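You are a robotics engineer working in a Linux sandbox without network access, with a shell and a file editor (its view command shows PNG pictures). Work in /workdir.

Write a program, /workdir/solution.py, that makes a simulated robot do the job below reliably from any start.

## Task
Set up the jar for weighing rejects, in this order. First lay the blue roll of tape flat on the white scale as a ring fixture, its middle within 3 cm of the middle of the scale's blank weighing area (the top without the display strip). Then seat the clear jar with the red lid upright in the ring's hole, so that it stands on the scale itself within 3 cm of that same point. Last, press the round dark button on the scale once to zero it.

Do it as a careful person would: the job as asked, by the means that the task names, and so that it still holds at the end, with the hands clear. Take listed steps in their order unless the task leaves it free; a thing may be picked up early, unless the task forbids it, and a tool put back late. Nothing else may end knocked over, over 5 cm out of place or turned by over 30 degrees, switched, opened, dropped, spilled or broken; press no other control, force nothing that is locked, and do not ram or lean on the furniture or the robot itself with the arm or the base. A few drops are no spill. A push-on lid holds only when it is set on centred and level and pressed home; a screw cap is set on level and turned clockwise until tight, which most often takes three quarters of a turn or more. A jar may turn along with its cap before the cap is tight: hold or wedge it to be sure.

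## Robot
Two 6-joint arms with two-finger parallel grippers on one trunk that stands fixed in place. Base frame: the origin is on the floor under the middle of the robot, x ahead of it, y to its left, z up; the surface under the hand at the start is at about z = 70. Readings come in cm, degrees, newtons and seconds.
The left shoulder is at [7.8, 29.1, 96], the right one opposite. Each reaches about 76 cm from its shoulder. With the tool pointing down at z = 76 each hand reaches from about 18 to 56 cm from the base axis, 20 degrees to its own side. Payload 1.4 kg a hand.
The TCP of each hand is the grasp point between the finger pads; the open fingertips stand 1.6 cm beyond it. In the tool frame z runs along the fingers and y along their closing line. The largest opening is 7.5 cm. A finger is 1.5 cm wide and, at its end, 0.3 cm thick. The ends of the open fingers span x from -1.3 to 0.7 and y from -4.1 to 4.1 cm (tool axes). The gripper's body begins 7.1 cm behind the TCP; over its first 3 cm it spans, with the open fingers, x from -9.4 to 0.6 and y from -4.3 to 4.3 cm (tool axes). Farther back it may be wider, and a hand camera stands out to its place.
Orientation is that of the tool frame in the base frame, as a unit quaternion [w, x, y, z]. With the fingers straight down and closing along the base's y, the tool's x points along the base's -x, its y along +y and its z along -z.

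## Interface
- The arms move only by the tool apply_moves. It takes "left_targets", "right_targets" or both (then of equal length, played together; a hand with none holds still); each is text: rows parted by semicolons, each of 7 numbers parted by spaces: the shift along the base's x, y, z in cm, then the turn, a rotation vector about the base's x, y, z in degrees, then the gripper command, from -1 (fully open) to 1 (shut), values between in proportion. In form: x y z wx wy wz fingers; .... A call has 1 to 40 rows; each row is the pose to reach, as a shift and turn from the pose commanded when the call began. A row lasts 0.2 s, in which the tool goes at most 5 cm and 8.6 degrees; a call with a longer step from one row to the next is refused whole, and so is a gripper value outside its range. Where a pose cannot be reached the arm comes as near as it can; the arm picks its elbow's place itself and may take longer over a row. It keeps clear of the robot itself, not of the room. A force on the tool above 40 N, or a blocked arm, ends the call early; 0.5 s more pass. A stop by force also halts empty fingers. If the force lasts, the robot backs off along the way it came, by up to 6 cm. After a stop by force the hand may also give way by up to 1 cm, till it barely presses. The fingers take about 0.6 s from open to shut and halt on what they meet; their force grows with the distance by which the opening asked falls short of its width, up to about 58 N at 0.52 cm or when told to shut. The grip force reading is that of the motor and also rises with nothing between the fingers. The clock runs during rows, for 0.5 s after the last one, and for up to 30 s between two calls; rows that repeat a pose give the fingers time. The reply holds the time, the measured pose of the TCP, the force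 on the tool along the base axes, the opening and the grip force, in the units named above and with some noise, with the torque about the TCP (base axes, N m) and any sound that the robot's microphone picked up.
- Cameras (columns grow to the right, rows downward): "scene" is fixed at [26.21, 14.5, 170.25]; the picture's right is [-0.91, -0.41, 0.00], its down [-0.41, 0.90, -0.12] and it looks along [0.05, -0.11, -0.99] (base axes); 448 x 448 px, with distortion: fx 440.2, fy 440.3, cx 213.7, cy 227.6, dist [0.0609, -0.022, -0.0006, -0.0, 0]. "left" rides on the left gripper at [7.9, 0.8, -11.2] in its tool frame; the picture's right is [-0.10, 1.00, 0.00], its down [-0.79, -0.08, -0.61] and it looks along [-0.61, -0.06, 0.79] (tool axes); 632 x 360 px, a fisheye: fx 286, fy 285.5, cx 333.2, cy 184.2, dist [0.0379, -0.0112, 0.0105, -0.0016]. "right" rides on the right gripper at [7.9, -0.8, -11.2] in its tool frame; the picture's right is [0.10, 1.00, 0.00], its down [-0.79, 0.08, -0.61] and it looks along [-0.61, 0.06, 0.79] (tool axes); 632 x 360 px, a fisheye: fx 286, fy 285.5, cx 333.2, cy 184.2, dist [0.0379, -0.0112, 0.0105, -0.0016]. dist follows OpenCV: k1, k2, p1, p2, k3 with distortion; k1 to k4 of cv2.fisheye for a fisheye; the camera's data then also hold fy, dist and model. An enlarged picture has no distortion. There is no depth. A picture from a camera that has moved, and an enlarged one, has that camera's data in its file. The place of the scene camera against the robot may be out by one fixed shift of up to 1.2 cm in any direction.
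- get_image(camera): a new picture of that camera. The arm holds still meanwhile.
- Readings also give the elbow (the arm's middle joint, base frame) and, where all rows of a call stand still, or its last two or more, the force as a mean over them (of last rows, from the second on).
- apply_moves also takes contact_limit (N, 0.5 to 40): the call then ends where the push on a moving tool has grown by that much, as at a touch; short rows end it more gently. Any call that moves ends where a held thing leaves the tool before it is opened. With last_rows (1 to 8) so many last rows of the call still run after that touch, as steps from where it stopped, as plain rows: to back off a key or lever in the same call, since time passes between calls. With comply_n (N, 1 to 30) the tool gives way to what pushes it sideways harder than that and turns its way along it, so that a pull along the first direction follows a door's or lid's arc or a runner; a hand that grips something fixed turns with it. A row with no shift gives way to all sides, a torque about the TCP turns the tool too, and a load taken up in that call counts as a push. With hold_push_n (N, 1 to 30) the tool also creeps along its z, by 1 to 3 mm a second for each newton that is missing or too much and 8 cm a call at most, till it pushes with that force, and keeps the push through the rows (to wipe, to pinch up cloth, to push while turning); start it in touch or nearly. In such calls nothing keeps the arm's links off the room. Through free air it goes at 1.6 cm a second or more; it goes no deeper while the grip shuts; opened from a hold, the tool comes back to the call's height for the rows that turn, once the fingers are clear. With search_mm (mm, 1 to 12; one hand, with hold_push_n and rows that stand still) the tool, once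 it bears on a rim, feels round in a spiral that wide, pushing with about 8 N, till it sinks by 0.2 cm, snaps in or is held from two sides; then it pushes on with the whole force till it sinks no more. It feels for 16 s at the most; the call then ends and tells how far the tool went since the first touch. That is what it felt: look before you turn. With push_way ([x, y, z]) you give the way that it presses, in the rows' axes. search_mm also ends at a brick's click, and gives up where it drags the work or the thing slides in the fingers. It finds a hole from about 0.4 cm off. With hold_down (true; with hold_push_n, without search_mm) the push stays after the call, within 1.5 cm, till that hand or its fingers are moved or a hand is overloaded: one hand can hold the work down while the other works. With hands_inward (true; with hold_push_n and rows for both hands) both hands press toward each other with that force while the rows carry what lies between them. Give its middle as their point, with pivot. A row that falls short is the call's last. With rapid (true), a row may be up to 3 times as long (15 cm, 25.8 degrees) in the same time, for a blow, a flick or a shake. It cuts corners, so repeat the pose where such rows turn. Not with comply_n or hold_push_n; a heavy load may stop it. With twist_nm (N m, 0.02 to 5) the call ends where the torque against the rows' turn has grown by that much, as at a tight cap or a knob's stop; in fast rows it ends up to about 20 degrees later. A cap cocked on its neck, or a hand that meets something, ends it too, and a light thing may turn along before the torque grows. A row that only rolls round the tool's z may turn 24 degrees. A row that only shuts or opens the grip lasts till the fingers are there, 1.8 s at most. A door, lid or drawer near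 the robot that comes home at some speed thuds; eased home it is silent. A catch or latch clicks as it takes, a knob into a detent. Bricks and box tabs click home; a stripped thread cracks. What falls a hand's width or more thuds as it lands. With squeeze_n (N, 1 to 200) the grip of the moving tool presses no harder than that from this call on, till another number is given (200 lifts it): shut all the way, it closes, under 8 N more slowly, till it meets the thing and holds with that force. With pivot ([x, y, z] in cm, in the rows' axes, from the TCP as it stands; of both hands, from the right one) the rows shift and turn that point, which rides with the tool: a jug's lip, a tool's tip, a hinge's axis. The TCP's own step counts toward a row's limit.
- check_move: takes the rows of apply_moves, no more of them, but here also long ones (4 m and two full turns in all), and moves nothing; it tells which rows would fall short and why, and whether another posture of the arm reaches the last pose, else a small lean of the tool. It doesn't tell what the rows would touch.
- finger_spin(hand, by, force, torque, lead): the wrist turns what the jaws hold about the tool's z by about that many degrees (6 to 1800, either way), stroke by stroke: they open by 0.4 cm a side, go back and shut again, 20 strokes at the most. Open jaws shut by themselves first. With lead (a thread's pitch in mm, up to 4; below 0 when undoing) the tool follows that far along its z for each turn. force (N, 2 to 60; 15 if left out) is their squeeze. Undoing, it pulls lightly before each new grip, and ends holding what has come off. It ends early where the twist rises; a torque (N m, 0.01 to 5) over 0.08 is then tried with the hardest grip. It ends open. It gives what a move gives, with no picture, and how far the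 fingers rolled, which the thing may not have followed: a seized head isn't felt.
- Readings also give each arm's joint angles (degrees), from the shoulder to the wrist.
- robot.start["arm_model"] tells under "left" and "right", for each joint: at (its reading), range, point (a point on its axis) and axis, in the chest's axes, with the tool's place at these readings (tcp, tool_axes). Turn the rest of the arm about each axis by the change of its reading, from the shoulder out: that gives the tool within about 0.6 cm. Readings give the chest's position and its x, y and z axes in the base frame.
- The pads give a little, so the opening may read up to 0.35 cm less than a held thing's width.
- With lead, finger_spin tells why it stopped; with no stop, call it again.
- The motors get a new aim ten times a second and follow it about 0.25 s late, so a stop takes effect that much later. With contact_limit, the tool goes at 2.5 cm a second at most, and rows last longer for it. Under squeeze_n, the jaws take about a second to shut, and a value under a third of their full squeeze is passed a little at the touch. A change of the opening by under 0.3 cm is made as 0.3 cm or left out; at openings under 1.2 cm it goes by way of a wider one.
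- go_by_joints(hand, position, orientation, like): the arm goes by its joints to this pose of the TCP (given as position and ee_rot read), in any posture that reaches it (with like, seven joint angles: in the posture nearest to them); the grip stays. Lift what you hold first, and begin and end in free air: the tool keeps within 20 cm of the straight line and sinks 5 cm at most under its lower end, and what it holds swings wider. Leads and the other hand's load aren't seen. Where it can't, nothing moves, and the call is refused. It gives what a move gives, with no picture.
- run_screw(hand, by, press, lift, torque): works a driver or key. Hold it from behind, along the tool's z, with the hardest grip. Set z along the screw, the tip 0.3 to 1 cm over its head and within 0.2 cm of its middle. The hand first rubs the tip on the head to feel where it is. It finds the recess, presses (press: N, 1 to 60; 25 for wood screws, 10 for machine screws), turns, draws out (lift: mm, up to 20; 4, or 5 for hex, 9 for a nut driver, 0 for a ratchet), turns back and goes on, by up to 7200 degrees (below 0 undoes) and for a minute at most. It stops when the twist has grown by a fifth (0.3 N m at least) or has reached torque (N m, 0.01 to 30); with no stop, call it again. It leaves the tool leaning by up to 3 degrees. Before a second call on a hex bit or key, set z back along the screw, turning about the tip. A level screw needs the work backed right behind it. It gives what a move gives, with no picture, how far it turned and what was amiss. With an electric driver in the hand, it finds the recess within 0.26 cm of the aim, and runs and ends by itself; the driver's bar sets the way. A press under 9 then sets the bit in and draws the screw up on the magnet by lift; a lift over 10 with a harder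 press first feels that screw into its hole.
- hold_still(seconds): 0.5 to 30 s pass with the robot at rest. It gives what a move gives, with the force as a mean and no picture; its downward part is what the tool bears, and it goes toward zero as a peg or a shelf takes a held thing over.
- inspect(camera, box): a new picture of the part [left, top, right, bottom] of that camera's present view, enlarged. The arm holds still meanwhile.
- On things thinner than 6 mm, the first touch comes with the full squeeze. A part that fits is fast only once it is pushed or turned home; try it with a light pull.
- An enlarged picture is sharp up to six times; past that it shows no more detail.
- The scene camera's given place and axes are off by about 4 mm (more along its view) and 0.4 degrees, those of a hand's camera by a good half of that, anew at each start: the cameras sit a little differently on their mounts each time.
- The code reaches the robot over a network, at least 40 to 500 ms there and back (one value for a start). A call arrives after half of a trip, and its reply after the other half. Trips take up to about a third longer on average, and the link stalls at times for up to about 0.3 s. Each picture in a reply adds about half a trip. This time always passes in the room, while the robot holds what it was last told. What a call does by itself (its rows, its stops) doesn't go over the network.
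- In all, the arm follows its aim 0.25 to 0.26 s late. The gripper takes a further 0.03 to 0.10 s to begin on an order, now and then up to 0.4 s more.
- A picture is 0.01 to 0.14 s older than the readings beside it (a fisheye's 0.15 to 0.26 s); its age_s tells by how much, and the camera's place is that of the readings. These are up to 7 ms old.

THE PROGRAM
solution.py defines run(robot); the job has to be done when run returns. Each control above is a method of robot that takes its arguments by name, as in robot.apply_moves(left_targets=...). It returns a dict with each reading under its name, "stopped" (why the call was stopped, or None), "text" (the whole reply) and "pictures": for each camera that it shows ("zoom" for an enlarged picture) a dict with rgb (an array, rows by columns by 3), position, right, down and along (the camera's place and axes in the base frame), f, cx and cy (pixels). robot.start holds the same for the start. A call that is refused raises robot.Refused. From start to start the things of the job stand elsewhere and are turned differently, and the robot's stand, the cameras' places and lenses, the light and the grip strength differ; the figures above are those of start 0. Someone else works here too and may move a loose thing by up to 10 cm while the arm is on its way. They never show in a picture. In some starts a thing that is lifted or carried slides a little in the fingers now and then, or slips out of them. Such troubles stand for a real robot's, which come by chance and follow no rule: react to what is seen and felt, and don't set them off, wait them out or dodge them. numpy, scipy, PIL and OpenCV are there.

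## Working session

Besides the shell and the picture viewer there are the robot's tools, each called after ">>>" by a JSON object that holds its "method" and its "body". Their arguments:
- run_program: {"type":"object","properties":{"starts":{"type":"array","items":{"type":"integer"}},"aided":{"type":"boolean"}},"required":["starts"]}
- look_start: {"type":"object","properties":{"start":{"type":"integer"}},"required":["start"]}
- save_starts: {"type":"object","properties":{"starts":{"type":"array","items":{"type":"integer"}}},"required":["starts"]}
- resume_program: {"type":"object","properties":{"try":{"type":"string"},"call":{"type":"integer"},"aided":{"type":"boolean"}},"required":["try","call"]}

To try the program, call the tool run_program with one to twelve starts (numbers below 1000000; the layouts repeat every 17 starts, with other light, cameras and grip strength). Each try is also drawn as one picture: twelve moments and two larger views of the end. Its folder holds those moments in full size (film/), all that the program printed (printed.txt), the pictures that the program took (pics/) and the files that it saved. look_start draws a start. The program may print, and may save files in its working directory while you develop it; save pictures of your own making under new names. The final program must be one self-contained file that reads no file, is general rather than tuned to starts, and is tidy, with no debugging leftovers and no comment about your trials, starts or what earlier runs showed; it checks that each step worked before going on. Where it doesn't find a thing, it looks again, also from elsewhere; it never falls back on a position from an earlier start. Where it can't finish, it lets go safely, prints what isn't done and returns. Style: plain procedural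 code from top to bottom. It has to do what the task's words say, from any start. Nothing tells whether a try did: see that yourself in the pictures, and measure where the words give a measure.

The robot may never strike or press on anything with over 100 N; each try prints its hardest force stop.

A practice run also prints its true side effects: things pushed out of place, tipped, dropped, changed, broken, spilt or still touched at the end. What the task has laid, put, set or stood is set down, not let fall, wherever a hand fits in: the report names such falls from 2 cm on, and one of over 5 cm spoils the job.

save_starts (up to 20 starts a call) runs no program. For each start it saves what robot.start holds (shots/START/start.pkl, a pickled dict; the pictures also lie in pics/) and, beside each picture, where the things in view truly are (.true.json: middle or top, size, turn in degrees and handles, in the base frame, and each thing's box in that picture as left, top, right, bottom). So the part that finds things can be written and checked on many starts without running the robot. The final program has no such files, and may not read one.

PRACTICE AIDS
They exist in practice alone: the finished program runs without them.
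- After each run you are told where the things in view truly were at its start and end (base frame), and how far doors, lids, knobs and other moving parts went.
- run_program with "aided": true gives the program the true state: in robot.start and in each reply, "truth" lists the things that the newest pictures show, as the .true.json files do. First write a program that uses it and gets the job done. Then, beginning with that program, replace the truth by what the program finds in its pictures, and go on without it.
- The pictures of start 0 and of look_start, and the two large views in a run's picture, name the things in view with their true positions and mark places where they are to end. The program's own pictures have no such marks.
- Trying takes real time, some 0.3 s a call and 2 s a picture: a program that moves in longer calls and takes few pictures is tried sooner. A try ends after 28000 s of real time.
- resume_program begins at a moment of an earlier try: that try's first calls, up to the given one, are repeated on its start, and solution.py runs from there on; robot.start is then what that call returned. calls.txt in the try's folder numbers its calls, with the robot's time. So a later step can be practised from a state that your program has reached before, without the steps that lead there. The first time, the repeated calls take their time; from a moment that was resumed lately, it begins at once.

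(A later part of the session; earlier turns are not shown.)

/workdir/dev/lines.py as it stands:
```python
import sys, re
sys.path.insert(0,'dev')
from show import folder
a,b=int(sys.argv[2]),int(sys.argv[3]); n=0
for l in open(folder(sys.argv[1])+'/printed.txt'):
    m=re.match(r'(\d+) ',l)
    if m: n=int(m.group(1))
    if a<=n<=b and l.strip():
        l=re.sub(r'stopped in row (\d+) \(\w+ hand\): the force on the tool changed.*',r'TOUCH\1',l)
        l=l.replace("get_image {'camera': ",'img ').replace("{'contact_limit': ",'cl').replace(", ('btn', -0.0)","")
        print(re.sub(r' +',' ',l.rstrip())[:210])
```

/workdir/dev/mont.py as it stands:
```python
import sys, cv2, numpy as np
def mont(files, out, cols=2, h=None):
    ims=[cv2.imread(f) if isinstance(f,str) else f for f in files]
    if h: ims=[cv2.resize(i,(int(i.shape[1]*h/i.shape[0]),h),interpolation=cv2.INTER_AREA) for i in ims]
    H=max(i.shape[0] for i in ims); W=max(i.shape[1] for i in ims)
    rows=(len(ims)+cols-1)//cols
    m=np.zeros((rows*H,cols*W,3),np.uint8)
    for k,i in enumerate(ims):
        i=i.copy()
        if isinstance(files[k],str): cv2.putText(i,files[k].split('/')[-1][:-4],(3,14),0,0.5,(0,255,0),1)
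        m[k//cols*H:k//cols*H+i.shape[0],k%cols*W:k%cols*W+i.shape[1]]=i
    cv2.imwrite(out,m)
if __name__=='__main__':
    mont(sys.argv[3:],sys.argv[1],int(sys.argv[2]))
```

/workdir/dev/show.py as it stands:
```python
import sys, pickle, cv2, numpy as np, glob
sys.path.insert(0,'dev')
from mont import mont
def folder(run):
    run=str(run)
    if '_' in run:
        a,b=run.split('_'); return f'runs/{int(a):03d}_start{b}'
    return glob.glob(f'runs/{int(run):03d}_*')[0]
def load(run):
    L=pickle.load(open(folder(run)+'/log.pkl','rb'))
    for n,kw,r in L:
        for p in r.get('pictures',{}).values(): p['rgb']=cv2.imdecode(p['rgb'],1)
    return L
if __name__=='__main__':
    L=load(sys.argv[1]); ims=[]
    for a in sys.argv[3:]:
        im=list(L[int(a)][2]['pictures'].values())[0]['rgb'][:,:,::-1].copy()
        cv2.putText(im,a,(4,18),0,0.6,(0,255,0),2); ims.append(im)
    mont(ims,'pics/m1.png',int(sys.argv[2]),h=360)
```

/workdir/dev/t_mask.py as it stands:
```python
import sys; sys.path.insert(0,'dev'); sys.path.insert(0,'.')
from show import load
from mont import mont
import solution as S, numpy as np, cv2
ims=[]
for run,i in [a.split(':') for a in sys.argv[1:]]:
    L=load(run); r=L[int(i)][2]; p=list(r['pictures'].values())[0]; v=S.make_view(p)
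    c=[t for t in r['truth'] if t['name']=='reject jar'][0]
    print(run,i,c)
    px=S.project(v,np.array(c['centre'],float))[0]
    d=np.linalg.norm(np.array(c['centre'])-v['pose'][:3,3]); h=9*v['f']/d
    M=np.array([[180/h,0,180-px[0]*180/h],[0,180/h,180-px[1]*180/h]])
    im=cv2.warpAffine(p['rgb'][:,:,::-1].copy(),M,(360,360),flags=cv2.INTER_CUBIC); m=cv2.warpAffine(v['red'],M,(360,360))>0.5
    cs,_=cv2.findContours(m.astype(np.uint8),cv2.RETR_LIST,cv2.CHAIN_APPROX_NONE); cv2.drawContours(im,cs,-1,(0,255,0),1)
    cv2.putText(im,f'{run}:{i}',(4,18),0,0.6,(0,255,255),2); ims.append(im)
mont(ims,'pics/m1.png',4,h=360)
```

>>> {"method": "run_program", "body": {"starts": [3,16,13,0,1,2], "aided": true}}

```text
start 3: the program ran to its end; ended at 98 s after 94 calls; force stops 0; side effects: pick jar tipped; picture: runs/019_start3/film.png
truly, at the start (base frame, cm): masking tape middle [47.1, -19.7, 71.2], turned -45.0 degrees; kitchen scale pan top [46.8, 7.0, 71.8], turned -90.0 degrees; reject jar middle [44.1, 29.4, 74.4], turned 178.0 degrees; kitchen scale tare button middle [36.4, 1.5, 71.9], slid to -0.0 (shut 0.0, open 0.2); jar lid middle [44.1, 29.4, 78.4], turned 178.0 degrees; kitchen scale middle [45.0, 7.0, 70.9], turned -90.0 degrees; white parts tray middle [65.5, -45.0, 71.5], turned 93.0 degrees; rubber stamp middle [63.0, 27.0, 73.4], turned -95.0 degrees; desk lamp middle [67.5, 36.6, 92.8], turned 20.0 degrees
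truly, at the end (base frame, cm): masking tape middle [47.0, 7.4, 73.0], turned -4.0 degrees; kitchen scale pan top [46.8, 7.0, 71.8], turned -90.0 degrees; reject jar middle [47.4, 6.5, 76.5], turned 70.0 degrees; kitchen scale tare button middle [36.4, 1.5, 71.9], slid to -0.0 (shut 0.0, open 0.2); jar lid middle [49.1, 2.9, 77.2], turned 70.0 degrees; kitchen scale middle [45.0, 7.0, 70.9], turned -90.0 degrees; rubber stamp middle [63.0, 27.0, 73.4], turned -95.0 degrees; green parts tray middle [66.5, -26.0, 71.7], turned 84.0 degrees; desk lamp middle [67.5, 36.6, 92.8], turned 20.0 degrees
truly, parts that move: kitchen scale tare button slides from 0 (shut) to 2 (open) mm: -0 at the start, -0 to -0 on the way, -0 at the end; cord lock button slides from 0 (shut) to 3 (open) mm: -0 at the start, -0 to -0 on the way, -0 at the end; desk lamp switch slides from 0 (shut) to 2 (open) mm: -0 at the start, -0 to -0 on the way, -0 at the end

start 16: the program crashed; ended at 76 s after 50 calls; force stops 0; side effects: none; picture: runs/019_start16/film.png
truly, at the start (base frame, cm): masking tape middle [32.2, -29.0, 71.2], turned -48.0 degrees; kitchen scale pan top [41.8, 2.0, 71.8], turned -90.0 degrees; reject jar middle [31.8, 18.5, 74.4], turned -78.0 degrees; kitchen scale tare button middle [31.4, -3.5, 71.9], slid to -0.0 (shut 0.0, open 0.2); jar lid middle [31.8, 18.5, 78.4], turned -78.0 degrees; kitchen scale middle [40.0, 2.0, 70.9], turned -90.0 degrees; rubber stamp middle [58.0, 22.0, 73.4], turned -95.0 degrees; green parts tray middle [61.5, -31.0, 71.7], turned 84.0 degrees; desk lamp middle [62.5, 31.6, 92.8], turned 20.0 degrees; cord lock button middle [70.1, -16.2, 70.8], slid to -0.0 (shut 0.0, open 0.3); finished cord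 lock middle [70.8, -19.9, 70.8], turned -167.0 degrees; finished cord lock middle [70.7, -16.0, 70.8], turned 109.0 degrees; finished cord lock middle [70.9, -12.2, 70.8], turned -132.0 degrees
truly, at the end (base frame, cm): masking tape middle [35.5, -35.3, 71.2], turned -47.0 degrees; kitchen scale pan top [41.8, 2.0, 71.8], turned -90.0 degrees; reject jar middle [31.8, 18.5, 74.4], turned -78.0 degrees; kitchen scale tare button middle [31.4, -3.5, 71.9], slid to -0.0 (shut 0.0, open 0.2); jar lid middle [31.8, 18.5, 78.4], turned -78.0 degrees; desk lamp middle [62.5, 31.6, 92.8], turned 20.0 degrees; rubber stamp middle [58.0, 22.0, 73.4], turned -95.0 degrees; green parts tray middle [61.5, -31.0, 71.7], turned 84.0 degrees; kitchen scale middle [40.0, 2.0, 70.9], turned -90.0 degrees; desk lamp switch middle [64.4, 39.9, 72.2], slid to -0.0 (shut 0.0, open 0.2); white parts tray middle [60.5, -50.0, 71.5], turned 93.0 degrees
truly, parts that move: kitchen scale tare button slides from 0 (shut) to 2 (open) mm: -0 at the start, -0 to -0 on the way, -0 at the end; cord lock button slides from 0 (shut) to 3 (open) mm: -0 at the start, -0 to -0 on the way, -0 at the end; desk lamp switch slides from 0 (shut) to 2 (open) mm: -0 at the start, -0 to -0 on the way, -0 at the end
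                                                                                                                                                                                                                                                                                                                                                                                                                                                                                                                                                                                                                                                                                                                                                                                                                                                                                                                                                                                                                                                                                                                                                                                                                                                                                                                                                                                                                                                                                                                                                                                                                                                                           
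Traceback (most recent call last):
  File "solution.py", line 957, in run
    try: _run(w)
         ~~~~^^^
  File "solution.py", line 926, in run
    trouble = arrange(s)
  File "solution.py", line 989, in arrange
    _misplace(s, *SCENARIOS[k])
    ~~~~~~~~~^^^^^^^^^^^^^^^^^^
  File "solution.py", line 978, in _misplace
    goal = best_turn(s, hand, name, goal, got)[1].copy()
           ~~~~~~~~~^^^^^^^^^^^^^^^^^^^^^^^^^^
  File "solution.py", line 582, in best_turn
    hand_pose = turned @ grip
                ~~~~~~~^~~~~~
ValueError: matmul: Input operand 1 does not have enough dimensions (has 0, gufunc core with signature (n?,k),(k,m?)->(n?,m?) requires 1)

start 13: the program ran to its end; ended at 187 s after 155 calls; force stops 0; side effects: pick jar tipped; picture: runs/019_start13/film.png
truly, at the start (base frame, cm): masking tape middle [45.8, -17.5, 71.2], turned 90.0 degrees; kitchen scale pan top [41.8, 7.0, 71.8], turned -90.0 degrees; reject jar middle [39.1, 40.5, 74.4], turned 157.0 degrees; kitchen scale tare button middle [31.4, 1.5, 71.9], slid to -0.0 (shut 0.0, open 0.2); jar lid middle [39.1, 40.5, 78.4], turned 157.0 degrees; white parts tray middle [60.5, -45.0, 71.5], turned 93.0 degrees; kitchen scale middle [40.0, 7.0, 70.9], turned -90.0 degrees; rubber stamp middle [58.0, 27.0, 73.4], turned -95.0 degrees; desk lamp middle [62.5, 36.6, 92.8], turned 20.0 degrees; green parts tray middle [61.5, -26.0, 71.7], turned 84.0 degrees; cord lock plunger middle [70.9, -43.2, 70.2], turned -62.0 degrees; cord lock plunger middle [71.9, -45.2, 70.2], turned -36.0 degrees; cord lock plunger middle [71.7, -41.3, 70.2], turned 41.0 degrees; cord lock plunger middle [72.6, -47.4, 70.2], turned -176.0 degrees; cord lock housing middle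 [72.8, -42.9, 70.4], turned 104.0 degrees; cord lock plunger middle [72.6, -39.3, 70.2], turned 18.0 degrees
truly, at the end (base frame, cm): masking tape middle [41.8, 7.2, 73.0], turned 118.0 degrees; kitchen scale pan top [41.8, 7.0, 71.8], turned -90.0 degrees; reject jar middle [41.1, -13.9, 73.2], turned -178.0 degrees; kitchen scale tare button middle [31.4, 1.5, 71.9], slid to -0.0 (shut 0.0, open 0.2); jar lid middle [40.9, -9.9, 73.2], turned -178.0 degrees; desk lamp middle [62.5, 36.6, 92.8], turned 20.0 degrees; rubber stamp middle [58.0, 27.0, 73.4], turned -95.0 degrees; kitchen scale middle [40.0, 7.0, 70.9], turned -90.0 degrees; green parts tray middle [61.5, -26.0, 71.7], turned 84.0 degrees; white parts tray middle [60.5, -45.0, 71.5], turned 93.0 degrees; desk lamp switch middle [64.4, 44.9, 72.2], slid to -0.0 (shut 0.0, open 0.2)
truly, parts that move: kitchen scale tare button slides from 0 (shut) to 2 (open) mm: -0 at the start, -0 to -0 on the way, -0 at the end; desk lamp switch slides from 0 (shut) to 2 (open) mm: -0 at the start, -0 to -0 on the way, -0 at the end; cord lock button slides from 0 (shut) to 3 (open) mm: -0 at the start, -0 to -0 on the way, -0 at the end

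start 0: the program ran to its end; ended at 160 s after 112 calls; force stops 0; side effects: pick jar tipped; picture: runs/019_start0/film.png
truly, at the start (base frame, cm): masking tape middle [35.5, -23.3, 71.2], turned 160.0 degrees; kitchen scale pan top [46.8, 2.0, 71.8], turned -90.0 degrees; reject jar middle [45.7, 36.7, 74.4], turned -119.0 degrees; kitchen scale tare button middle [36.4, -3.5, 71.9], slid to -0.0 (shut 0.0, open 0.2); kitchen scale middle [45.0, 2.0, 70.9], turned -90.0 degrees; jar lid middle [45.7, 36.7, 78.4], turned -119.0 degrees; green parts tray middle [66.5, -31.0, 71.7], turned 84.0 degrees; finished cord lock middle [75.7, -16.0, 70.8], turned 109.0 degrees; finished cord lock middle [75.9, -12.2, 70.8], turned -132.0 degrees; finished cord lock middle [75.8, -19.9, 70.8], turned -167.0 degrees
truly, at the end (base frame, cm): masking tape middle [45.6, 7.7, 73.0], turned 145.0 degrees; kitchen scale pan top [46.8, 2.0, 71.8], turned -90.0 degrees; reject jar middle [57.1, 23.3, 73.2], turned -23.0 degrees; kitchen scale tare button middle [36.4, -3.5, 71.9], slid to -0.0 (shut 0.0, open 0.2); kitchen scale middle [45.0, 2.0, 70.9], turned -90.0 degrees; jar lid middle [58.6, 27.0, 73.2], turned -23.0 degrees; rubber stamp middle [63.0, 22.0, 73.4], turned -95.0 degrees; desk lamp middle [67.5, 31.6, 92.8], turned 20.0 degrees; green parts tray middle [66.5, -31.0, 71.7], turned 84.0 degrees
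truly, parts that move: kitchen scale tare button slides from 0 (shut) to 2 (open) mm: -0 at the start, -0 to -0 on the way, -0 at the end; cord lock button slides from 0 (shut) to 3 (open) mm: -0 at the start, -0 to -0 on the way, -0 at the end; desk lamp switch slides from 0 (shut) to 2 (open) mm: -0 at the start, -0 to -0 on the way, -0 at the end

start 1: the program ran to its end; ended at 213 s after 162 calls; force stops 0; side effects: pick jar tipped; picture: runs/019_start1/film.png
truly, at the start (base frame, cm): masking tape middle [42.9, -37.7, 71.2], turned -173.0 degrees; kitchen scale pan top [41.8, -3.0, 71.8], turned -90.0 degrees; reject jar middle [33.0, 11.0, 74.4], turned -62.0 degrees; kitchen scale tare button middle [31.4, -8.5, 71.9], slid to -0.0 (shut 0.0, open 0.2); jar lid middle [33.0, 11.0, 78.4], turned -62.0 degrees; kitchen scale middle [40.0, -3.0, 70.9], turned -90.0 degrees; rubber stamp middle [58.0, 17.0, 73.4], turned -95.0 degrees; green parts tray middle [61.5, -36.0, 71.7], turned 84.0 degrees; desk lamp middle [62.5, 26.6, 92.8], turned 20.0 degrees
truly, at the end (base frame, cm): masking tape middle [41.8, -2.4, 73.0], turned -130.0 degrees; kitchen scale pan top [41.8, -3.0, 71.8], turned -90.0 degrees; reject jar middle [41.9, -3.7, 76.5], turned -114.0 degrees; kitchen scale tare button middle [31.4, -8.5, 71.9], slid to -0.0 (shut 0.0, open 0.2); desk lamp middle [62.5, 26.6, 92.8], turned 20.0 degrees
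truly, parts that move: kitchen scale tare button slides from 0 (shut) to 2 (open) mm: -0 at the start, -0 to -0 on the way, -0 at the end; desk lamp switch slides from 0 (shut) to 2 (open) mm: -0 at the start, -0 to -0 on the way, -0 at the end; cord lock button slides from 0 (shut) to 3 (open) mm: -0 at the start, -0 to -0 on the way, -0 at the end

start 2: the program ran to its end; ended at 198 s after 176 calls; force stops 0; side effects: none; picture: runs/019_start2/film.png
truly, at the start (base frame, cm): masking tape middle [33.0, -21.9, 71.2], turned 0.0 degrees; kitchen scale pan top [41.8, 2.0, 71.8], turned -90.0 degrees; reject jar middle [32.8, 30.2, 74.4], turned -146.0 degrees; kitchen scale tare button middle [31.4, -3.5, 71.9], slid to -0.0 (shut 0.0, open 0.2); jar lid middle [32.8, 30.2, 78.4], turned -146.0 degrees; kitchen scale middle [40.0, 2.0, 70.9], turned -90.0 degrees; rubber stamp middle [58.0, 22.0, 73.4], turned -95.0 degrees; desk lamp middle [62.5, 31.6, 92.8], turned 20.0 degrees; green parts tray middle [61.5, -31.0, 71.7], turned 84.0 degrees; cord lock button middle [70.1, -16.2, 70.8], slid to -0.0 (shut 0.0, open 0.3); finished cord lock middle [70.7, -16.0, 70.8], turned 109.0 degrees; finished cord lock middle [70.8, -19.9, 70.8], turned -167.0 degrees; finished cord lock middle [70.9, -12.2, 70.8], turned -132.0 degrees; cord lock button middle [71.0, -20.5, 70.8], slid to -0.0 (shut 0.0, open 0.3); desk lamp switch middle [64.4, 39.9, 72.2], slid to -0.0 (shut 0.0, open 0.2); cord lock button middle [71.3, -12.7, 70.8], slid to -0.0 (shut 0.0, open 0.3)
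truly, at the end (base frame, cm): masking tape middle [41.8, 2.3, 73.0], turned 15.0 degrees; kitchen scale pan top [41.8, 2.0, 71.8], turned -90.0 degrees; reject jar middle [41.8, 2.2, 76.2], turned 90.0 degrees; kitchen scale tare button middle [31.4, -3.5, 71.9], slid to -0.0 (shut 0.0, open 0.2); desk lamp middle [62.5, 31.6, 92.8], turned 20.0 degrees; jar lid middle [41.8, 2.2, 80.2], turned 90.0 degrees; rubber stamp middle [58.0, 22.0, 73.4], turned -95.0 degrees; green parts tray middle [61.5, -31.0, 71.7], turned 84.0 degrees; kitchen scale middle [40.0, 2.0, 70.9], turned -90.0 degrees; desk lamp switch middle [64.4, 39.9, 72.2], slid to -0.0 (shut 0.0, open 0.2); white parts tray middle [60.5, -50.0, 71.5], turned 93.0 degrees
truly, parts that move: kitchen scale tare button slides from 0 (shut) to 2 (open) mm: -0 at the start, -0 to 2 on the way, -0 at the end; cord lock button slides from 0 (shut) to 3 (open) mm: -0 at the start, -0 to -0 on the way, -0 at the end; desk lamp switch slides from 0 (shut) to 2 (open) mm: -0 at the start, -0 to -0 on the way, -0 at the end
```

```bash
cd /workdir; python dev/lines.py 19_16 8 34 | cut -c1-200
```

```text
8 t11.7 r 4 by [-0.94 0.85 -8.57 0.16 0.55 -0.06 -0.23] -> [ 30.12 -24.68 77.73] F [-0.1, -0.3, 1.9] op 4.59 0.1
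9 img 'right'} [('tape', [35.5, -35.3, 71.2], 0), (' jar', [31.8, 18.5, 74.4], 0)]
 * right [-0.75 -1.2 0. ] {'scale': (([40.34, 1.64, 70.04]), -0.8, 0.65), 'ring': (([ 35.16, -35.39, 70.04]), 0, 0.74)}
10 t14.6 r 6 by [ 0. 0. 8.27 0. 0. 0. -0.23] -> [ 29.66 -24.75 85.13] F [0.3, -0.6, -2.1] op 4.59 0.1
11 t16.5 r 5 by [ 1.34 -7.25 9.87 0.1 -1.4 -15.52 -1. ] -> [ 31.2 -31.82 94.97] F [-0.7, 0.3, -1.4] op 7.51 0.0
12 img 'scene'} [('tape', [35.5, -35.3, 71.2], 0), (' jar', [31.8, 18.5, 74.4], 0)]
 * scene {'scale': (([40.53, 2.22, 70.28]), -0.0, 0.95), 'ring': (([ 36.06, -35.19, 70.28]), 0, 0.5), 'jar': (([32.28, 18.73, 70.28]), 0, 0.87)}
13 img 'left'} [('tape', [35.5, -35.3, 71.2], 0), (' jar', [31.8, 18.5, 74.4], 0)]
 * weak [('ring', ([ 36.1, -34.3, 70. ]), 0.16)]
 * left [1.43 2.42 0. ] {'scale': (([40.33, 1.7 , 70. ]), 0.4, 0.84), 'jar': (([31.88, 18.42, 70. ]), 0, 0.86)}
14 img 'right'} [('tape', [35.5, -35.3, 71.2], 0), (' jar', [31.8, 18.5, 74.4], 0)]
 * weak [('jar', ([33.1, 16.1, 70. ]), 0.28)]
 * right [-0.44 -1.32 0. ] {'scale': (([40.74, 1.74, 69.98]), -1.0, 0.93), 'ring': (([ 35.58, -35.38, 69.98]), 0, 1.0)}
 * plan jar 26 right [-0.87 0.5 0. ] [ 0.17 0.3 -0.94] [32.14 18.49 75.18]
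15 t23.9 r 17 by [ -1.45 46.16 -6.63 10.27 -18.31 59.65 -1. ] -> [30. 14.38 88.95] F [-3.6, -6.1, -1.4] op 7.51 0.0
16 img 'right'} [('tape', [35.5, -35.3, 71.2], 0), (' jar', [31.8, 18.5, 74.4], 0)]
 * weak [('scale', ([40., 3., 70.]), 0.18)]
 * right [-0.44 -1.32 0. ] {'jar': (([31.77, 18.39, 70.65]), 0, 0.78)}
17 t26.1 r 3 by [ 1.63 3.77 -4.2 -1.48 0.24 0.06 -1. ] -> [31.47 17.77 85.25] F [-6.3, -13.9, -1.5] op 7.51 0.0
18 img 'right'} [('tape', [35.5, -35.3, 71.2], 0), (' jar', [31.8, 18.5, 74.4], 0)]
 * weak [('scale', ([40. , 3.5, 70. ]), 0.14)]
 * right [-0.44 -1.32 0. ] {'jar': (([31.67, 18.45, 70.66]), 0, 0.74)}
19 t28.1 r 2 by [ 0.06 0.44 -2.39 -0.35 -0.02 -0.2 -1. ] -> [31.47 17.79 85.27] F [-3.7, -6.8, -1.3] op 7.51 0.0
20 t29.2 r 2 by [ 0.06 0.42 -2.41 -0.35 -0.02 -0.2 -1. ] -> [31.46 17.8 85.27] F [-3.3, -8.2, -0.8] op 7.51 0.0
21 t30.5 r 2 by [ 0.07 0.41 -2.41 -0.35 -0.02 -0.2 -1. ] -> [31.46 17.8 85.27] F [-3.1, -8.1, 0.1] op 7.51 0.1
22 t31.6 r 2 by [ 0.07 0.41 -2.41 -0.35 -0.02 -0.2 -1. ] -> [31.46 17.81 85.27] F [-2.9, -6.9, -0.3] op 7.51 0.1
23 t35.3 r 14 by [ -0.46 -49.81 9.73 -10.66 18.31 -59.35 -1. ] -> [ 31.12 -31.98 94.01] F [-2.5, -0.1, -1.2] op 7.51 0.1
24 img 'scene'} [('tape', [35.5, -35.3, 71.2], 0), (' jar', [31.8, 18.5, 74.4], 0)]
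 * scene {'scale': (([40.53, 2.22, 70.27]), -0.0, 0.95), 'ring': (([ 36.06, -35.19, 70.27]), 0, 0.47), 'jar': (([32.29, 18.75, 70.27]), 0, 0.84)}
25 img 'left'} [('tape', [35.5, -35.3, 71.2], 0), (' jar', [31.8, 18.5, 74.4], 0)]
 * weak [('ring', ([ 35.8, -34.6, 70. ]), 0.08)]
 * left [1.46 2.43 0. ] {'scale': (([40.33, 1.67, 69.97]), 0.4, 0.83), 'jar': (([31.89, 18.39, 69.97]), 0, 0.87)}
26 img 'right'} [('tape', [35.5, -35.3, 71.2], 0), (' jar', [31.8, 18.5, 74.4], 0)]
 * weak [('jar', ([33.7, 16.1, 70. ]), 0.09)]
 * right [-0.27 -1.37 0. ] {'scale': (([40.73, 1.73, 69.95]), -1.0, 0.93), 'ring': (([ 35.57, -35.39, 69.95]), 0, 0.99)}
 * plan jar 27 right [-0.87 0.5 0. ] [ 0.17 0.3 -0.94] [32.15 18.51 75.17]
27 t42.8 r 17 by [ -1.36 46.34 -5.69 10.65 -18.56 58.9 -1. ] -> [29.59 14.03 89.49] F [-2.7, -6.6, -2.6] op 7.51 0.0
28 img 'right'} [('tape', [35.5, -35.3, 71.2], 0), (' jar', [31.8, 18.5, 74.4], 0)]
 * weak [('scale', ([40. , 2.5, 70. ]), 0.2)]
 * right [-0.27 -1.37 0. ] {'jar': (([31.73, 18.42, 70.67]), 0, 0.86)}
29 t45.2 r 4 by [ 2. 4.15 -4.72 -0.53 0.04 0.35 -1. ] -> [31.4 17.64 85.41] F [-2.6, -5.5, -0.9] op 7.51 0.0
30 img 'right'} [('tape', [35.5, -35.3, 71.2], 0), (' jar', [31.8, 18.5, 74.4], 0)]
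 * weak [('scale', ([40. , 3.5, 70. ]), 0.15)]
 * right [-0.27 -1.37 0. ] {'jar': (([31.7 , 18.5 , 70.64]), 0, 0.66)}
31 t47.1 r 2 by [ 0.15 0.62 -2.57 -0.3 -0.07 0.09 -1. ] -> [31.4 17.65 85.41] F [-4.2, -6.6, 0.4] op 7.51 0.1
32 t48.3 r 2 by [ 0.15 0.61 -2.57 -0.3 -0.07 0.09 -1. ] -> [31.4 17.65 85.41] F [-3.5, -7.1, 0.2] op 7.51 0.0
33 t49.5 r 2 by [ 0.15 0.61 -2.57 -0.3 -0.07 0.09 -1. ] -> [31.4 17.65 85.41] F [-3.3, -6.9, 0.7] op 7.51 0.0
34 t50.6 r 2 by [ 0.15 0.61 -2.57 -0.3 -0.07 0.09 -1. ] -> [31.4 17.66 85.4 ] F [-3.5, -5.9, -0.4] op 7.51 0.0
```

```bash
cd /workdir; for r in 19_13 19_3 19_0 19_1; do echo == $r; n=$(grep -B1 MISPLACED runs/0${r%_*}_start${r#*_}/printed.txt | head -1 | cut -d' ' -f1); python dev/lines.py $r $((n+3)) $((n+15)) | cut -c1-175 | grep -v "^[0-9]* img 'scene\|^[0-9]* img 'right" | head -24; done
```

```text
== 19_13
 * weak [('jar', ([ 40.9, -10. , 70. ]), 0.09)]
 * scene {'scale': (([40.33, 6.61, 70.24]), -0.2, 0.88), 'ring': (([42.16, 6.85, 72.04]), 0, 1.0)}
80 img 'left'} [('tape', [41.8, 7.2, 73.0], 0), (' jar', [41.1, -13.9, 73.2], 90)]
 * left [2.86 2.77 0. ] {'scale': (([40.07, 6.72, 69.8 ]), 0.0, 0.82), 'ring': (([41.97, 6.95, 71.6 ]), 0, 0.91), 'jar': (([36.97, -2.1 , 71.6 ]), 0, 0.5)}
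 * weak [('jar', ([ 39.1, -13.6, 70. ]), 0.18)]
 * lying [ 42.43 -14.27 73.06] 92 0.036 0.27
 * right [-2.2 -1.34 0. ] {'scale': (([42.31, 6.6 , 69.79]), -3.1, 0.76), 'ring': (([44.2 , 6.82, 71.59]), 0, 0.99), 'jar': (([ 42.61, -18.67, 73.06]), 90, 0)}
 * plan jar 8 left [0.97 0.26 0. ] [ 0. -0. -1.] [36.89 -1.81 76.6 ]
82 t87.4 l 14 by [ 4.96 -33.72 -5.09 1.47 -0.7 -74.83 -1. ] -> [36.4 -1.74 91.03] F [-9.2, 8.8, -2.5] op 7.46 0.1
83 img 'left'} [('tape', [41.8, 7.2, 73.0], 0), (' jar', [41.1, -13.9, 73.2], 90)]
 * weak [('jar', ([38.8, -8.5, 70. ]), 0.15)]
 * lying [ 40.24 -15.2 73.16] 93 0.055 0.204
 * lying [ 40.24 -15.2 73.16] 93 0.055 0.204
 * left [3.09 2.69 0. ] {'scale': (([39.11, 5.99, 69.82]), -0.1, 0.49), 'ring': (([41.06, 6.19, 71.62]), 0, 0.5), 'jar': (([ 40.46, -19.59, 73.16]), 90, 0)}
84 t91.3 l 14 by [-5.4 33.74 3.97 -0.42 2.2 74.71 -1. ] -> [31.16 32.09 94.69] F [2.6, 0.7, 0.6] op 7.46 0.0
 * weak [('jar', ([ 40.9, -10. , 70. ]), 0.09)]
 * scene {'scale': (([40.33, 6.61, 70.24]), -0.2, 0.88), 'ring': (([42.16, 6.85, 72.04]), 0, 1.0)}
86 img 'left'} [('tape', [41.8, 7.2, 73.0], 0), (' jar', [41.1, -13.9, 73.2], 90)]
 * left [2.9 2.64 0. ] {'scale': (([40.13, 6.76, 69.81]), 0.1, 0.79), 'ring': (([42.02, 6.99, 71.61]), 0, 0.91), 'jar': (([36.84, -1.78, 71.61]), 0, 0.5)}
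 * weak [('jar', ([ 39.4, -13.6, 70. ]), 0.2)]
 * lying [ 42.41 -14.23 73.04] 92 0.049 0.264
 * right [-2.2 -1.34 0. ] {'scale': (([42.31, 6.62, 69.78]), -3.1, 0.75), 'ring': (([44.19, 6.84, 71.58]), 0, 1.0), 'jar': (([ 42.54, -18.62, 73.04]), 90, 0)}
 * plan jar 78 left [1. 0.05 0. ] [ 0.03 -0.64 -0.77] [ 40.2 -14.37 72.97]
 * plan jar 144 left [0.86 0.04 0.5 ] [ 0.5 0.03 -0.87] [ 40.19 -14.3 73.16]
== 19_3
 * weak [('ring', ([46.3, 7.4, 71.8]), 0.21), ('jar', ([48.7, 2.3, 71.8]), 0.4)]
 * weak [('jar', ([48.7, 2.3, 71.8]), 0.4)]
 * scene {'scale': (([44.34, 7.13, 69.91]), -0.0, 0.93)}
83 img 'left'} [('tape', [47.0, 7.4, 73.0], 0), (' jar', [47.4, 6.5, 76.5], 79)]
 * weak [('jar', ([47.2, 4.7, 71.8]), 0.37)]
 * left [ 0.61 -4.07 0. ] {'scale': (([45.29, 6.59, 69.66]), 0.8, 0.65), 'ring': (([47.28, 7.04, 71.46]), 0, 0.53)}
 * weak [('jar', ([43. , 0.2, 71.8]), 0.22)]
 * right [ 0.66 -5.05 0. ] {'scale': (([41.42, 7.65, 69.68]), 5.1, 0.69), 'ring': (([43.27, 8.4 , 71.48]), 0, 0.41)}
85 t88.6 l 6 by [-7.67 14.19 2.39 -2.24 0.12 0.16 -1. ] -> [23.77 45.98 98.11] F [-1.0, -2.1, -1.7] op 7.49 0.1
86 t90.4 r 6 by [ -7.66 -14.7 1.56 5.01 1.94 -0.82 -1. ] -> [ 24.13 -46.47 98.53] F [-2.0, 2.5, -1.2] op 7.49 0.0
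 * weak [('ring', ([46.3, 7.4, 71.8]), 0.21), ('jar', ([48.7, 2.3, 71.8]), 0.4)]
 * weak [('jar', ([48.7, 2.3, 71.8]), 0.36)]
 * scene {'scale': (([44.34, 7.13, 69.89]), -0.0, 0.93)}
88 img 'left'} [('tape', [47.0, 7.4, 73.0], 0), (' jar', [47.4, 6.5, 76.5], 79)]
 * weak [('jar', ([47.2, 4.4, 71.8]), 0.37)]
 * left [ 0.2 -4.08 0. ] {'scale': (([45.96, 5.53, 69.71]), 0.9, 0.72), 'ring': (([47.93, 5.96, 71.51]), 0, 0.51)}
 * weak [('jar', ([41.2, -0.1, 71.8]), 0.22)]
 * right [ 1.53 -5.33 0. ] {'scale': (([40.38, 9.3 , 69.66]), 5.3, 0.75), 'ring': (([42.38, 10.23, 71.46]), 0, 0.31)}
90 t94.5 l 10 by [ 14.22 -29.98 -1.12 4.32 1.06 -0.13 -1. ] -> [37.84 16.28 97.18] F [-5.1, 1.8, -2.5] op 7.49 0.1
91 t97.1 r 10 by [13.86 30.47 -1.53 -5.48 0.73 0.53 -1. ] -> [ 37.85 -15.89 97.05] F [-5.3, -2.5, -1.8] op 7.49 0.1
 * weak [('ring', ([46.3, 7.4, 71.8]), 0.22), ('jar', ([48.7, 2.3, 71.8]), 0.33)]
 * weak [('ring', ([46.3, 7.4, 71.8]), 0.22)]
 * scene {'scale': (([44.35, 7.11, 69.94]), 0.0, 0.66)}
93 img 'left'} [('tape', [47.0, 7.4, 73.0], 0), (' jar', [47.4, 6.5, 76.5], 79)]
== 19_0
 * weak [('jar', ([52.3, 29.6, 70. ]), 0.15)]
 * scene {'scale': (([44.5 , 2.93, 70.41]), 0.2, 0.86), 'ring': (([45.11, 8.71, 72.21]), 0, 0.93)}
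86 img 'left'} [('tape', [45.6, 7.7, 73.0], 0), (' jar', [52.5, 25.3, 73.2], 90)]
 * lying [52.58 25.48 72.98] 66 0.132 0.247
 * lying [52.58 25.48 72.98] 66 0.132 0.247
 * left [-0.38 -2.78 0. ] {'scale': (([45.31, 1.82, 69.67]), 0.7, 0.7), 'ring': (([45.87, 7.67, 71.47]), 0, 0.89), 'jar': (([50.79, 21.47, 72.98]), 90, 0)}
 * weak [('jar', ([51.1, 21.8, 70. ]), 0.07)]
 * right [-0.9 1.46 0. ] {'scale': (([45.74, 1.63, 69.75]), -0.8, 0.73), 'ring': (([46.43, 7.47, 71.55]), 0, 1.0)}
 * plan jar 116 left [-0.65 0.29 -0.71] [ 0.23 -0.81 -0.54] [52.61 25.88 73.12]
 * plan jar 140 left [ 0.91 -0.41 0. ] [ 0. -0. -1.] [52.95 26.31 72.98]
 * plan jar 137 left [ 0.91 -0.41 0. ] [ 0. -0. -1.] [52.95 26.31 72.98]
 * plan jar 133 left [-0.91 0.41 0. ] [ 0. 0. -1.] [52.7 25.76 72.98]
 * plan jar 116 left [-0.65 0.29 -0.71] [ 0.23 -0.81 -0.54] [52.61 25.88 73.12]
88 t124.9 l 14 by [ 17.71 5.06 -15.02 -57.91 9.99 46.52 -1. ] -> [49.01 37.22 81.14] F [-6.4, -4.9, 1.6] op 7.47 0.1
89 img 'left'} [('tape', [45.6, 7.7, 73.0], 0), (' jar', [52.5, 25.3, 73.2], 90)]
 * weak [('jar', ([50.8, 32. , 70. ]), 0.06)]
 * lying [53.03 24.56 73.32] 65 0.147 0.268
 * lying [53.03 24.56 73.32] 65 0.147 0.268
 * lying [53.03 24.56 73.32] 65 0.147 0.268
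 * left [-0.38 -2.78 0. ] {'jar': (([51.17, 20.57, 73.32]), 90, 0)}
90 t127.2 l 3 by [ 2.03 -4.81 -2.7 -0.23 0.85 -0.33 -1. ] -> [51.16 32.57 78.5 ] F [-9.0, -5.8, 2.8] op 7.47 0.2
91 img 'left'} [('tape', [45.6, 7.7, 73.0], 0), (' jar', [52.5, 25.3, 73.2], 90)]
 * lying [52.89 24.68 73.25] 65 0.049 0.26
 * lying [52.89 24.68 73.25] 65 0.049 0.26
== 19_1
 * scene {'scale': (([38.93, -3.08, 69.23]), -0.3, 0.95), 'ring': (([40.66, -2.44, 71.03]), 0, 0.58), 'jar': (([41.22, -7.51, 71.03]), 0, 0.47)}
76 img 'left'} [('tape', [41.8, -2.4, 73.0], 0), (' jar', [41.9, -3.7, 76.5], 62)]
 * weak [('jar', ([43.3, -4.6, 71.8]), 0.21)]
 * left [1.71 1.21 0. ] {'scale': (([42.34, -2.92, 69.73]), 3.8, 0.79), 'ring': (([44.11, -2.09, 71.53]), 0, 0.52)}
 * right [ 0.27 -1.48 0. ] {'scale': (([40.46, -3.28, 69.77]), -0.9, 0.81), 'ring': (([42.23, -2.6 , 71.57]), 0, 0.43), 'jar': (([42.03, -7.59, 70.56]), 0, 0.49)}
 * plan jar 26 right [-0.5 0.87 0. ] [ 0. 0. -1.] [40.96 -7.66 76.03]
78 t97.9 r 10 by [ 9.59 24.27 -5.62 0.08 1.08 30.11 -1. ] -> [40.78 -7.8 90.45] F [-9.4, -6.4, -2.3] op 7.49 0.1
 * weak [('jar', ([41.5, -7.3, 71.8]), 0.26)]
 * right [ 0.12 -1.09 0. ] {'scale': (([40.02, -3.05, 70.11]), -0.9, 0.68), 'ring': (([41.81, -2.43, 71.91]), 0, 0.31)}
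80 t100.0 r 3 by [ 0.17 0.14 -5.22 -0.43 0.33 0.34 -1. ] -> [41.12 -7.46 85.66] F [0.8, 1.5, 1.8] op 7.49 0.0
 * weak [('jar', ([41.5, -7.3, 71.8]), 0.21)]
 * right [ 0.17 -0.86 0. ] {'scale': (([39.99, -3.02, 70.1 ]), -0.9, 0.7), 'ring': (([41.8 , -2.39, 71.9 ]), 0, 0.31)}
82 t103.3 r 9 by [-10.12 -24.54 9.34 0.02 -0.1 -29.91 -1. ] -> [ 31.14 -32.03 94.18] F [2.2, -0.2, 0.3] op 7.49 0.1
 * scene {'scale': (([38.93, -3.08, 69.24]), -0.3, 0.95), 'ring': (([40.67, -2.44, 71.04]), 0, 0.56), 'jar': (([41.35, -6.52, 71.04]), 0, 0.45)}
84 img 'left'} [('tape', [41.8, -2.4, 73.0], 0), (' jar', [41.9, -3.7, 76.5], 62)]
 * weak [('jar', ([43.6, -5.2, 71.8]), 0.21)]
 * left [1.72 1.16 0. ] {'scale': (([42.34, -2.87, 69.73]), 3.7, 0.8), 'ring': (([44.11, -2.06, 71.53]), 0, 0.52)}
 * right [ 0.19 -1.32 0. ] {'scale': (([40.34, -3.3 , 69.65]), -1.0, 0.78), 'ring': (([42.15, -2.6 , 71.45]), 0, 0.4), 'jar': (([41.85, -7.72, 70.59]), 0, 0.45)}
 * plan jar 27 right [-0.5 0.87 0. ] [ 0. 0. -1.] [41.09 -6.67 76.04]
86 t108.4 r 11 by [ 9.96 25.36 -4.14 0.34 -0.11 29.42 -1. ] -> [40.91 -6.75 90.49] F [6.4, 4.6, 1.6] op 7.49 0.0
 * weak [('jar', ([41.5, -7.3, 71.8]), 0.19)]
 * right [ 0.09 -1. 0. ] {'scale': (([39.99, -3.08, 70.13]), -0.9, 0.65), 'ring': (([41.78, -2.46, 71.93]), 0, 0.34)}
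```

```bash
cd /workdir; python dev/t_mask.py 19_3:82 19_3:83 19_3:84 19_3:93 19_1:75 19_1:76 19_1:77 19_1:81 >/dev/null; python dev/lines.py 19_13 88 112 | cut -c1-175 | grep -v "^[0-9]* img 'scene\|^[0-9]* img 'right\|weak\|\* scene\|\* right\|lying" | head -40
```

```text
88 t97.0 l 17 by [ 8.57 -37.47 -11. -29.7 -34.41 -81.28 -1. ] -> [39.61 -5.15 83.82] F [-4.0, 1.8, -0.1] op 7.46 0.1
89 img 'left'} [('tape', [41.8, 7.2, 73.0], 0), (' jar', [41.1, -13.9, 73.2], 90)]
 * left [2.9 2.64 0. ] {'jar': (([ 40.84, -20.26, 73.58]), 90, 0)}
90 t98.6 l 3 by [ 0.55 -3.99 -3.38 -0.16 -0.02 0.01 -1. ] -> [39.98 -9.32 80.5 ] F [-5.8, 6.2, 2.0] op 7.46 0.0
91 img 'left'} [('tape', [41.8, 7.2, 73.0], 0), (' jar', [41.1, -13.9, 73.2], 90)]
 * left [2.9 2.64 0. ] {}
92 t100.2 l 4 by [ 0. 0. 5.5 0. 0. 0. -1. ] -> [40.01 -9.33 84.89] F [0.3, 1.0, -1.6] op 7.46 0.1
93 t104.2 l 17 by [-9.01 41.33 10.11 29.92 33.48 81.76 -1. ] -> [30.97 31.53 95.55] F [-4.2, -2.2, -3.3] op 7.46 0.0
95 img 'left'} [('tape', [41.8, 7.2, 73.0], 0), (' jar', [41.1, -13.9, 73.2], 90)]
 * left [2.81 2.68 0. ] {'scale': (([40.12, 6.73, 69.82]), 0.1, 0.79), 'ring': (([42.01, 6.96, 71.62]), 0, 0.92), 'jar': (([37.98, -4.33, 69.82]), 0, 0.45)}
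 * plan jar 1 left [0.71 0.71 0. ] [ 0. -0. -1.] [37.76 -4.12 74.82]
97 t109.1 l 14 by [ 6.79 -35.65 -6.73 -0.17 0.66 -44.33 -1. ] -> [38.51 -4.3 89.58] F [-9.9, 11.4, -2.6] op 7.46 0.1
98 img 'left'} [('tape', [41.8, 7.2, 73.0], 0), (' jar', [41.1, -13.9, 73.2], 90)]
 * left [2.88 3.71 0. ] {'scale': (([40.66, 4.59, 70.68]), -0.5, 0.28), 'ring': (([42.51, 4.9 , 72.48]), 0, 0.55), 'jar': (([ 42.23, -21.6 , 73.31]), 90, 0)}
99 t112.4 l 11 by [-7.51 36.3 5.42 0.5 0.79 44.23 -1. ] -> [30.73 32.46 94.29] F [2.7, 0.9, 0.5] op 7.46 0.0
101 img 'left'} [('tape', [41.8, 7.2, 73.0], 0), (' jar', [41.1, -13.9, 73.2], 90)]
 * left [2.87 2.86 0. ] {'scale': (([40.02, 6.67, 69.75]), 0.2, 0.74), 'ring': (([41.91, 6.93, 71.55]), 0, 0.89), 'jar': (([36.73, -1.79, 71.55]), 0, 0.5)}
 * plan jar 78 left [1. 0.05 0. ] [ 0.03 -0.64 -0.77] [ 41.95 -16.38 73.11]
 * plan jar 162 left [0.71 0.04 0.71] [ 0.71 0.04 -0.71] [ 41.95 -16.31 73.31]
 * plan jar 159 left [0.71 0.04 0.71] [ 0.71 0.04 -0.71] [ 41.95 -16.31 73.31]
 * plan jar 177 left [0.71 0.04 0.71] [ 0.71 0.04 -0.71] [ 41.95 -16.31 73.31]
 * plan jar 78 left [1. 0.05 0. ] [ 0.03 -0.64 -0.77] [ 41.95 -16.38 73.11]
103 t118.2 l 17 by [ 10.74 -39.85 -10.45 -30.8 -34.99 -81.2 -1. ] -> [41.23 -6.93 84.31] F [-6.3, 4.0, 0.0] op 7.46 0.1
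104 img 'left'} [('tape', [41.8, 7.2, 73.0], 0), (' jar', [41.1, -13.9, 73.2], 90)]
 * left [2.87 2.86 0. ] {'jar': (([ 40.5 , -20.14, 73.64]), 90, 0)}
105 t119.7 l 3 by [-0.97 -2.07 -3.81 -0.1 -0.39 -2.56 -1. ] -> [40.12 -9.04 80.48] F [-2.2, 2.6, 1.6] op 7.46 0.1
106 img 'left'} [('tape', [41.8, 7.2, 73.0], 0), (' jar', [41.1, -13.9, 73.2], 90)]
 * left [2.87 2.86 0. ] {}
107 t121.3 l 4 by [ 0. 0. 5.52 0. 0. 0. -1. ] -> [40.07 -9.18 85.03] F [-0.1, 0.9, -2.2] op 7.46 0.0
108 t125.3 l 17 by [-9.07 41.18 9.97 30.04 33.24 83.73 -1. ] -> [30.9 31.41 95.57] F [3.3, -1.1, -0.4] op 7.46 0.2
110 img 'left'} [('tape', [41.8, 7.2, 73.0], 0), (' jar', [41.1, -13.9, 73.2], 90)]
 * left [2.79 2.77 0. ] {'scale': (([40.1 , 6.76, 69.82]), 0.2, 0.77), 'ring': (([41.99, 6.99, 71.62]), 0, 0.91), 'jar': (([36.86, -2.15, 71.62]), 0, 0.5)}
 * plan jar 8 left [0.97 0.26 0. ] [ 0. -0. -1.] [36.79 -1.86 76.62]
112 t130.1 l 14 by [ 5.89 -33.27 -4.95 1.29 -1.58 -73.78 -1. ] -> [37.1 -1.47 91.39] F [-5.2, 5.0, -1.8] op 7.46 0.2
```

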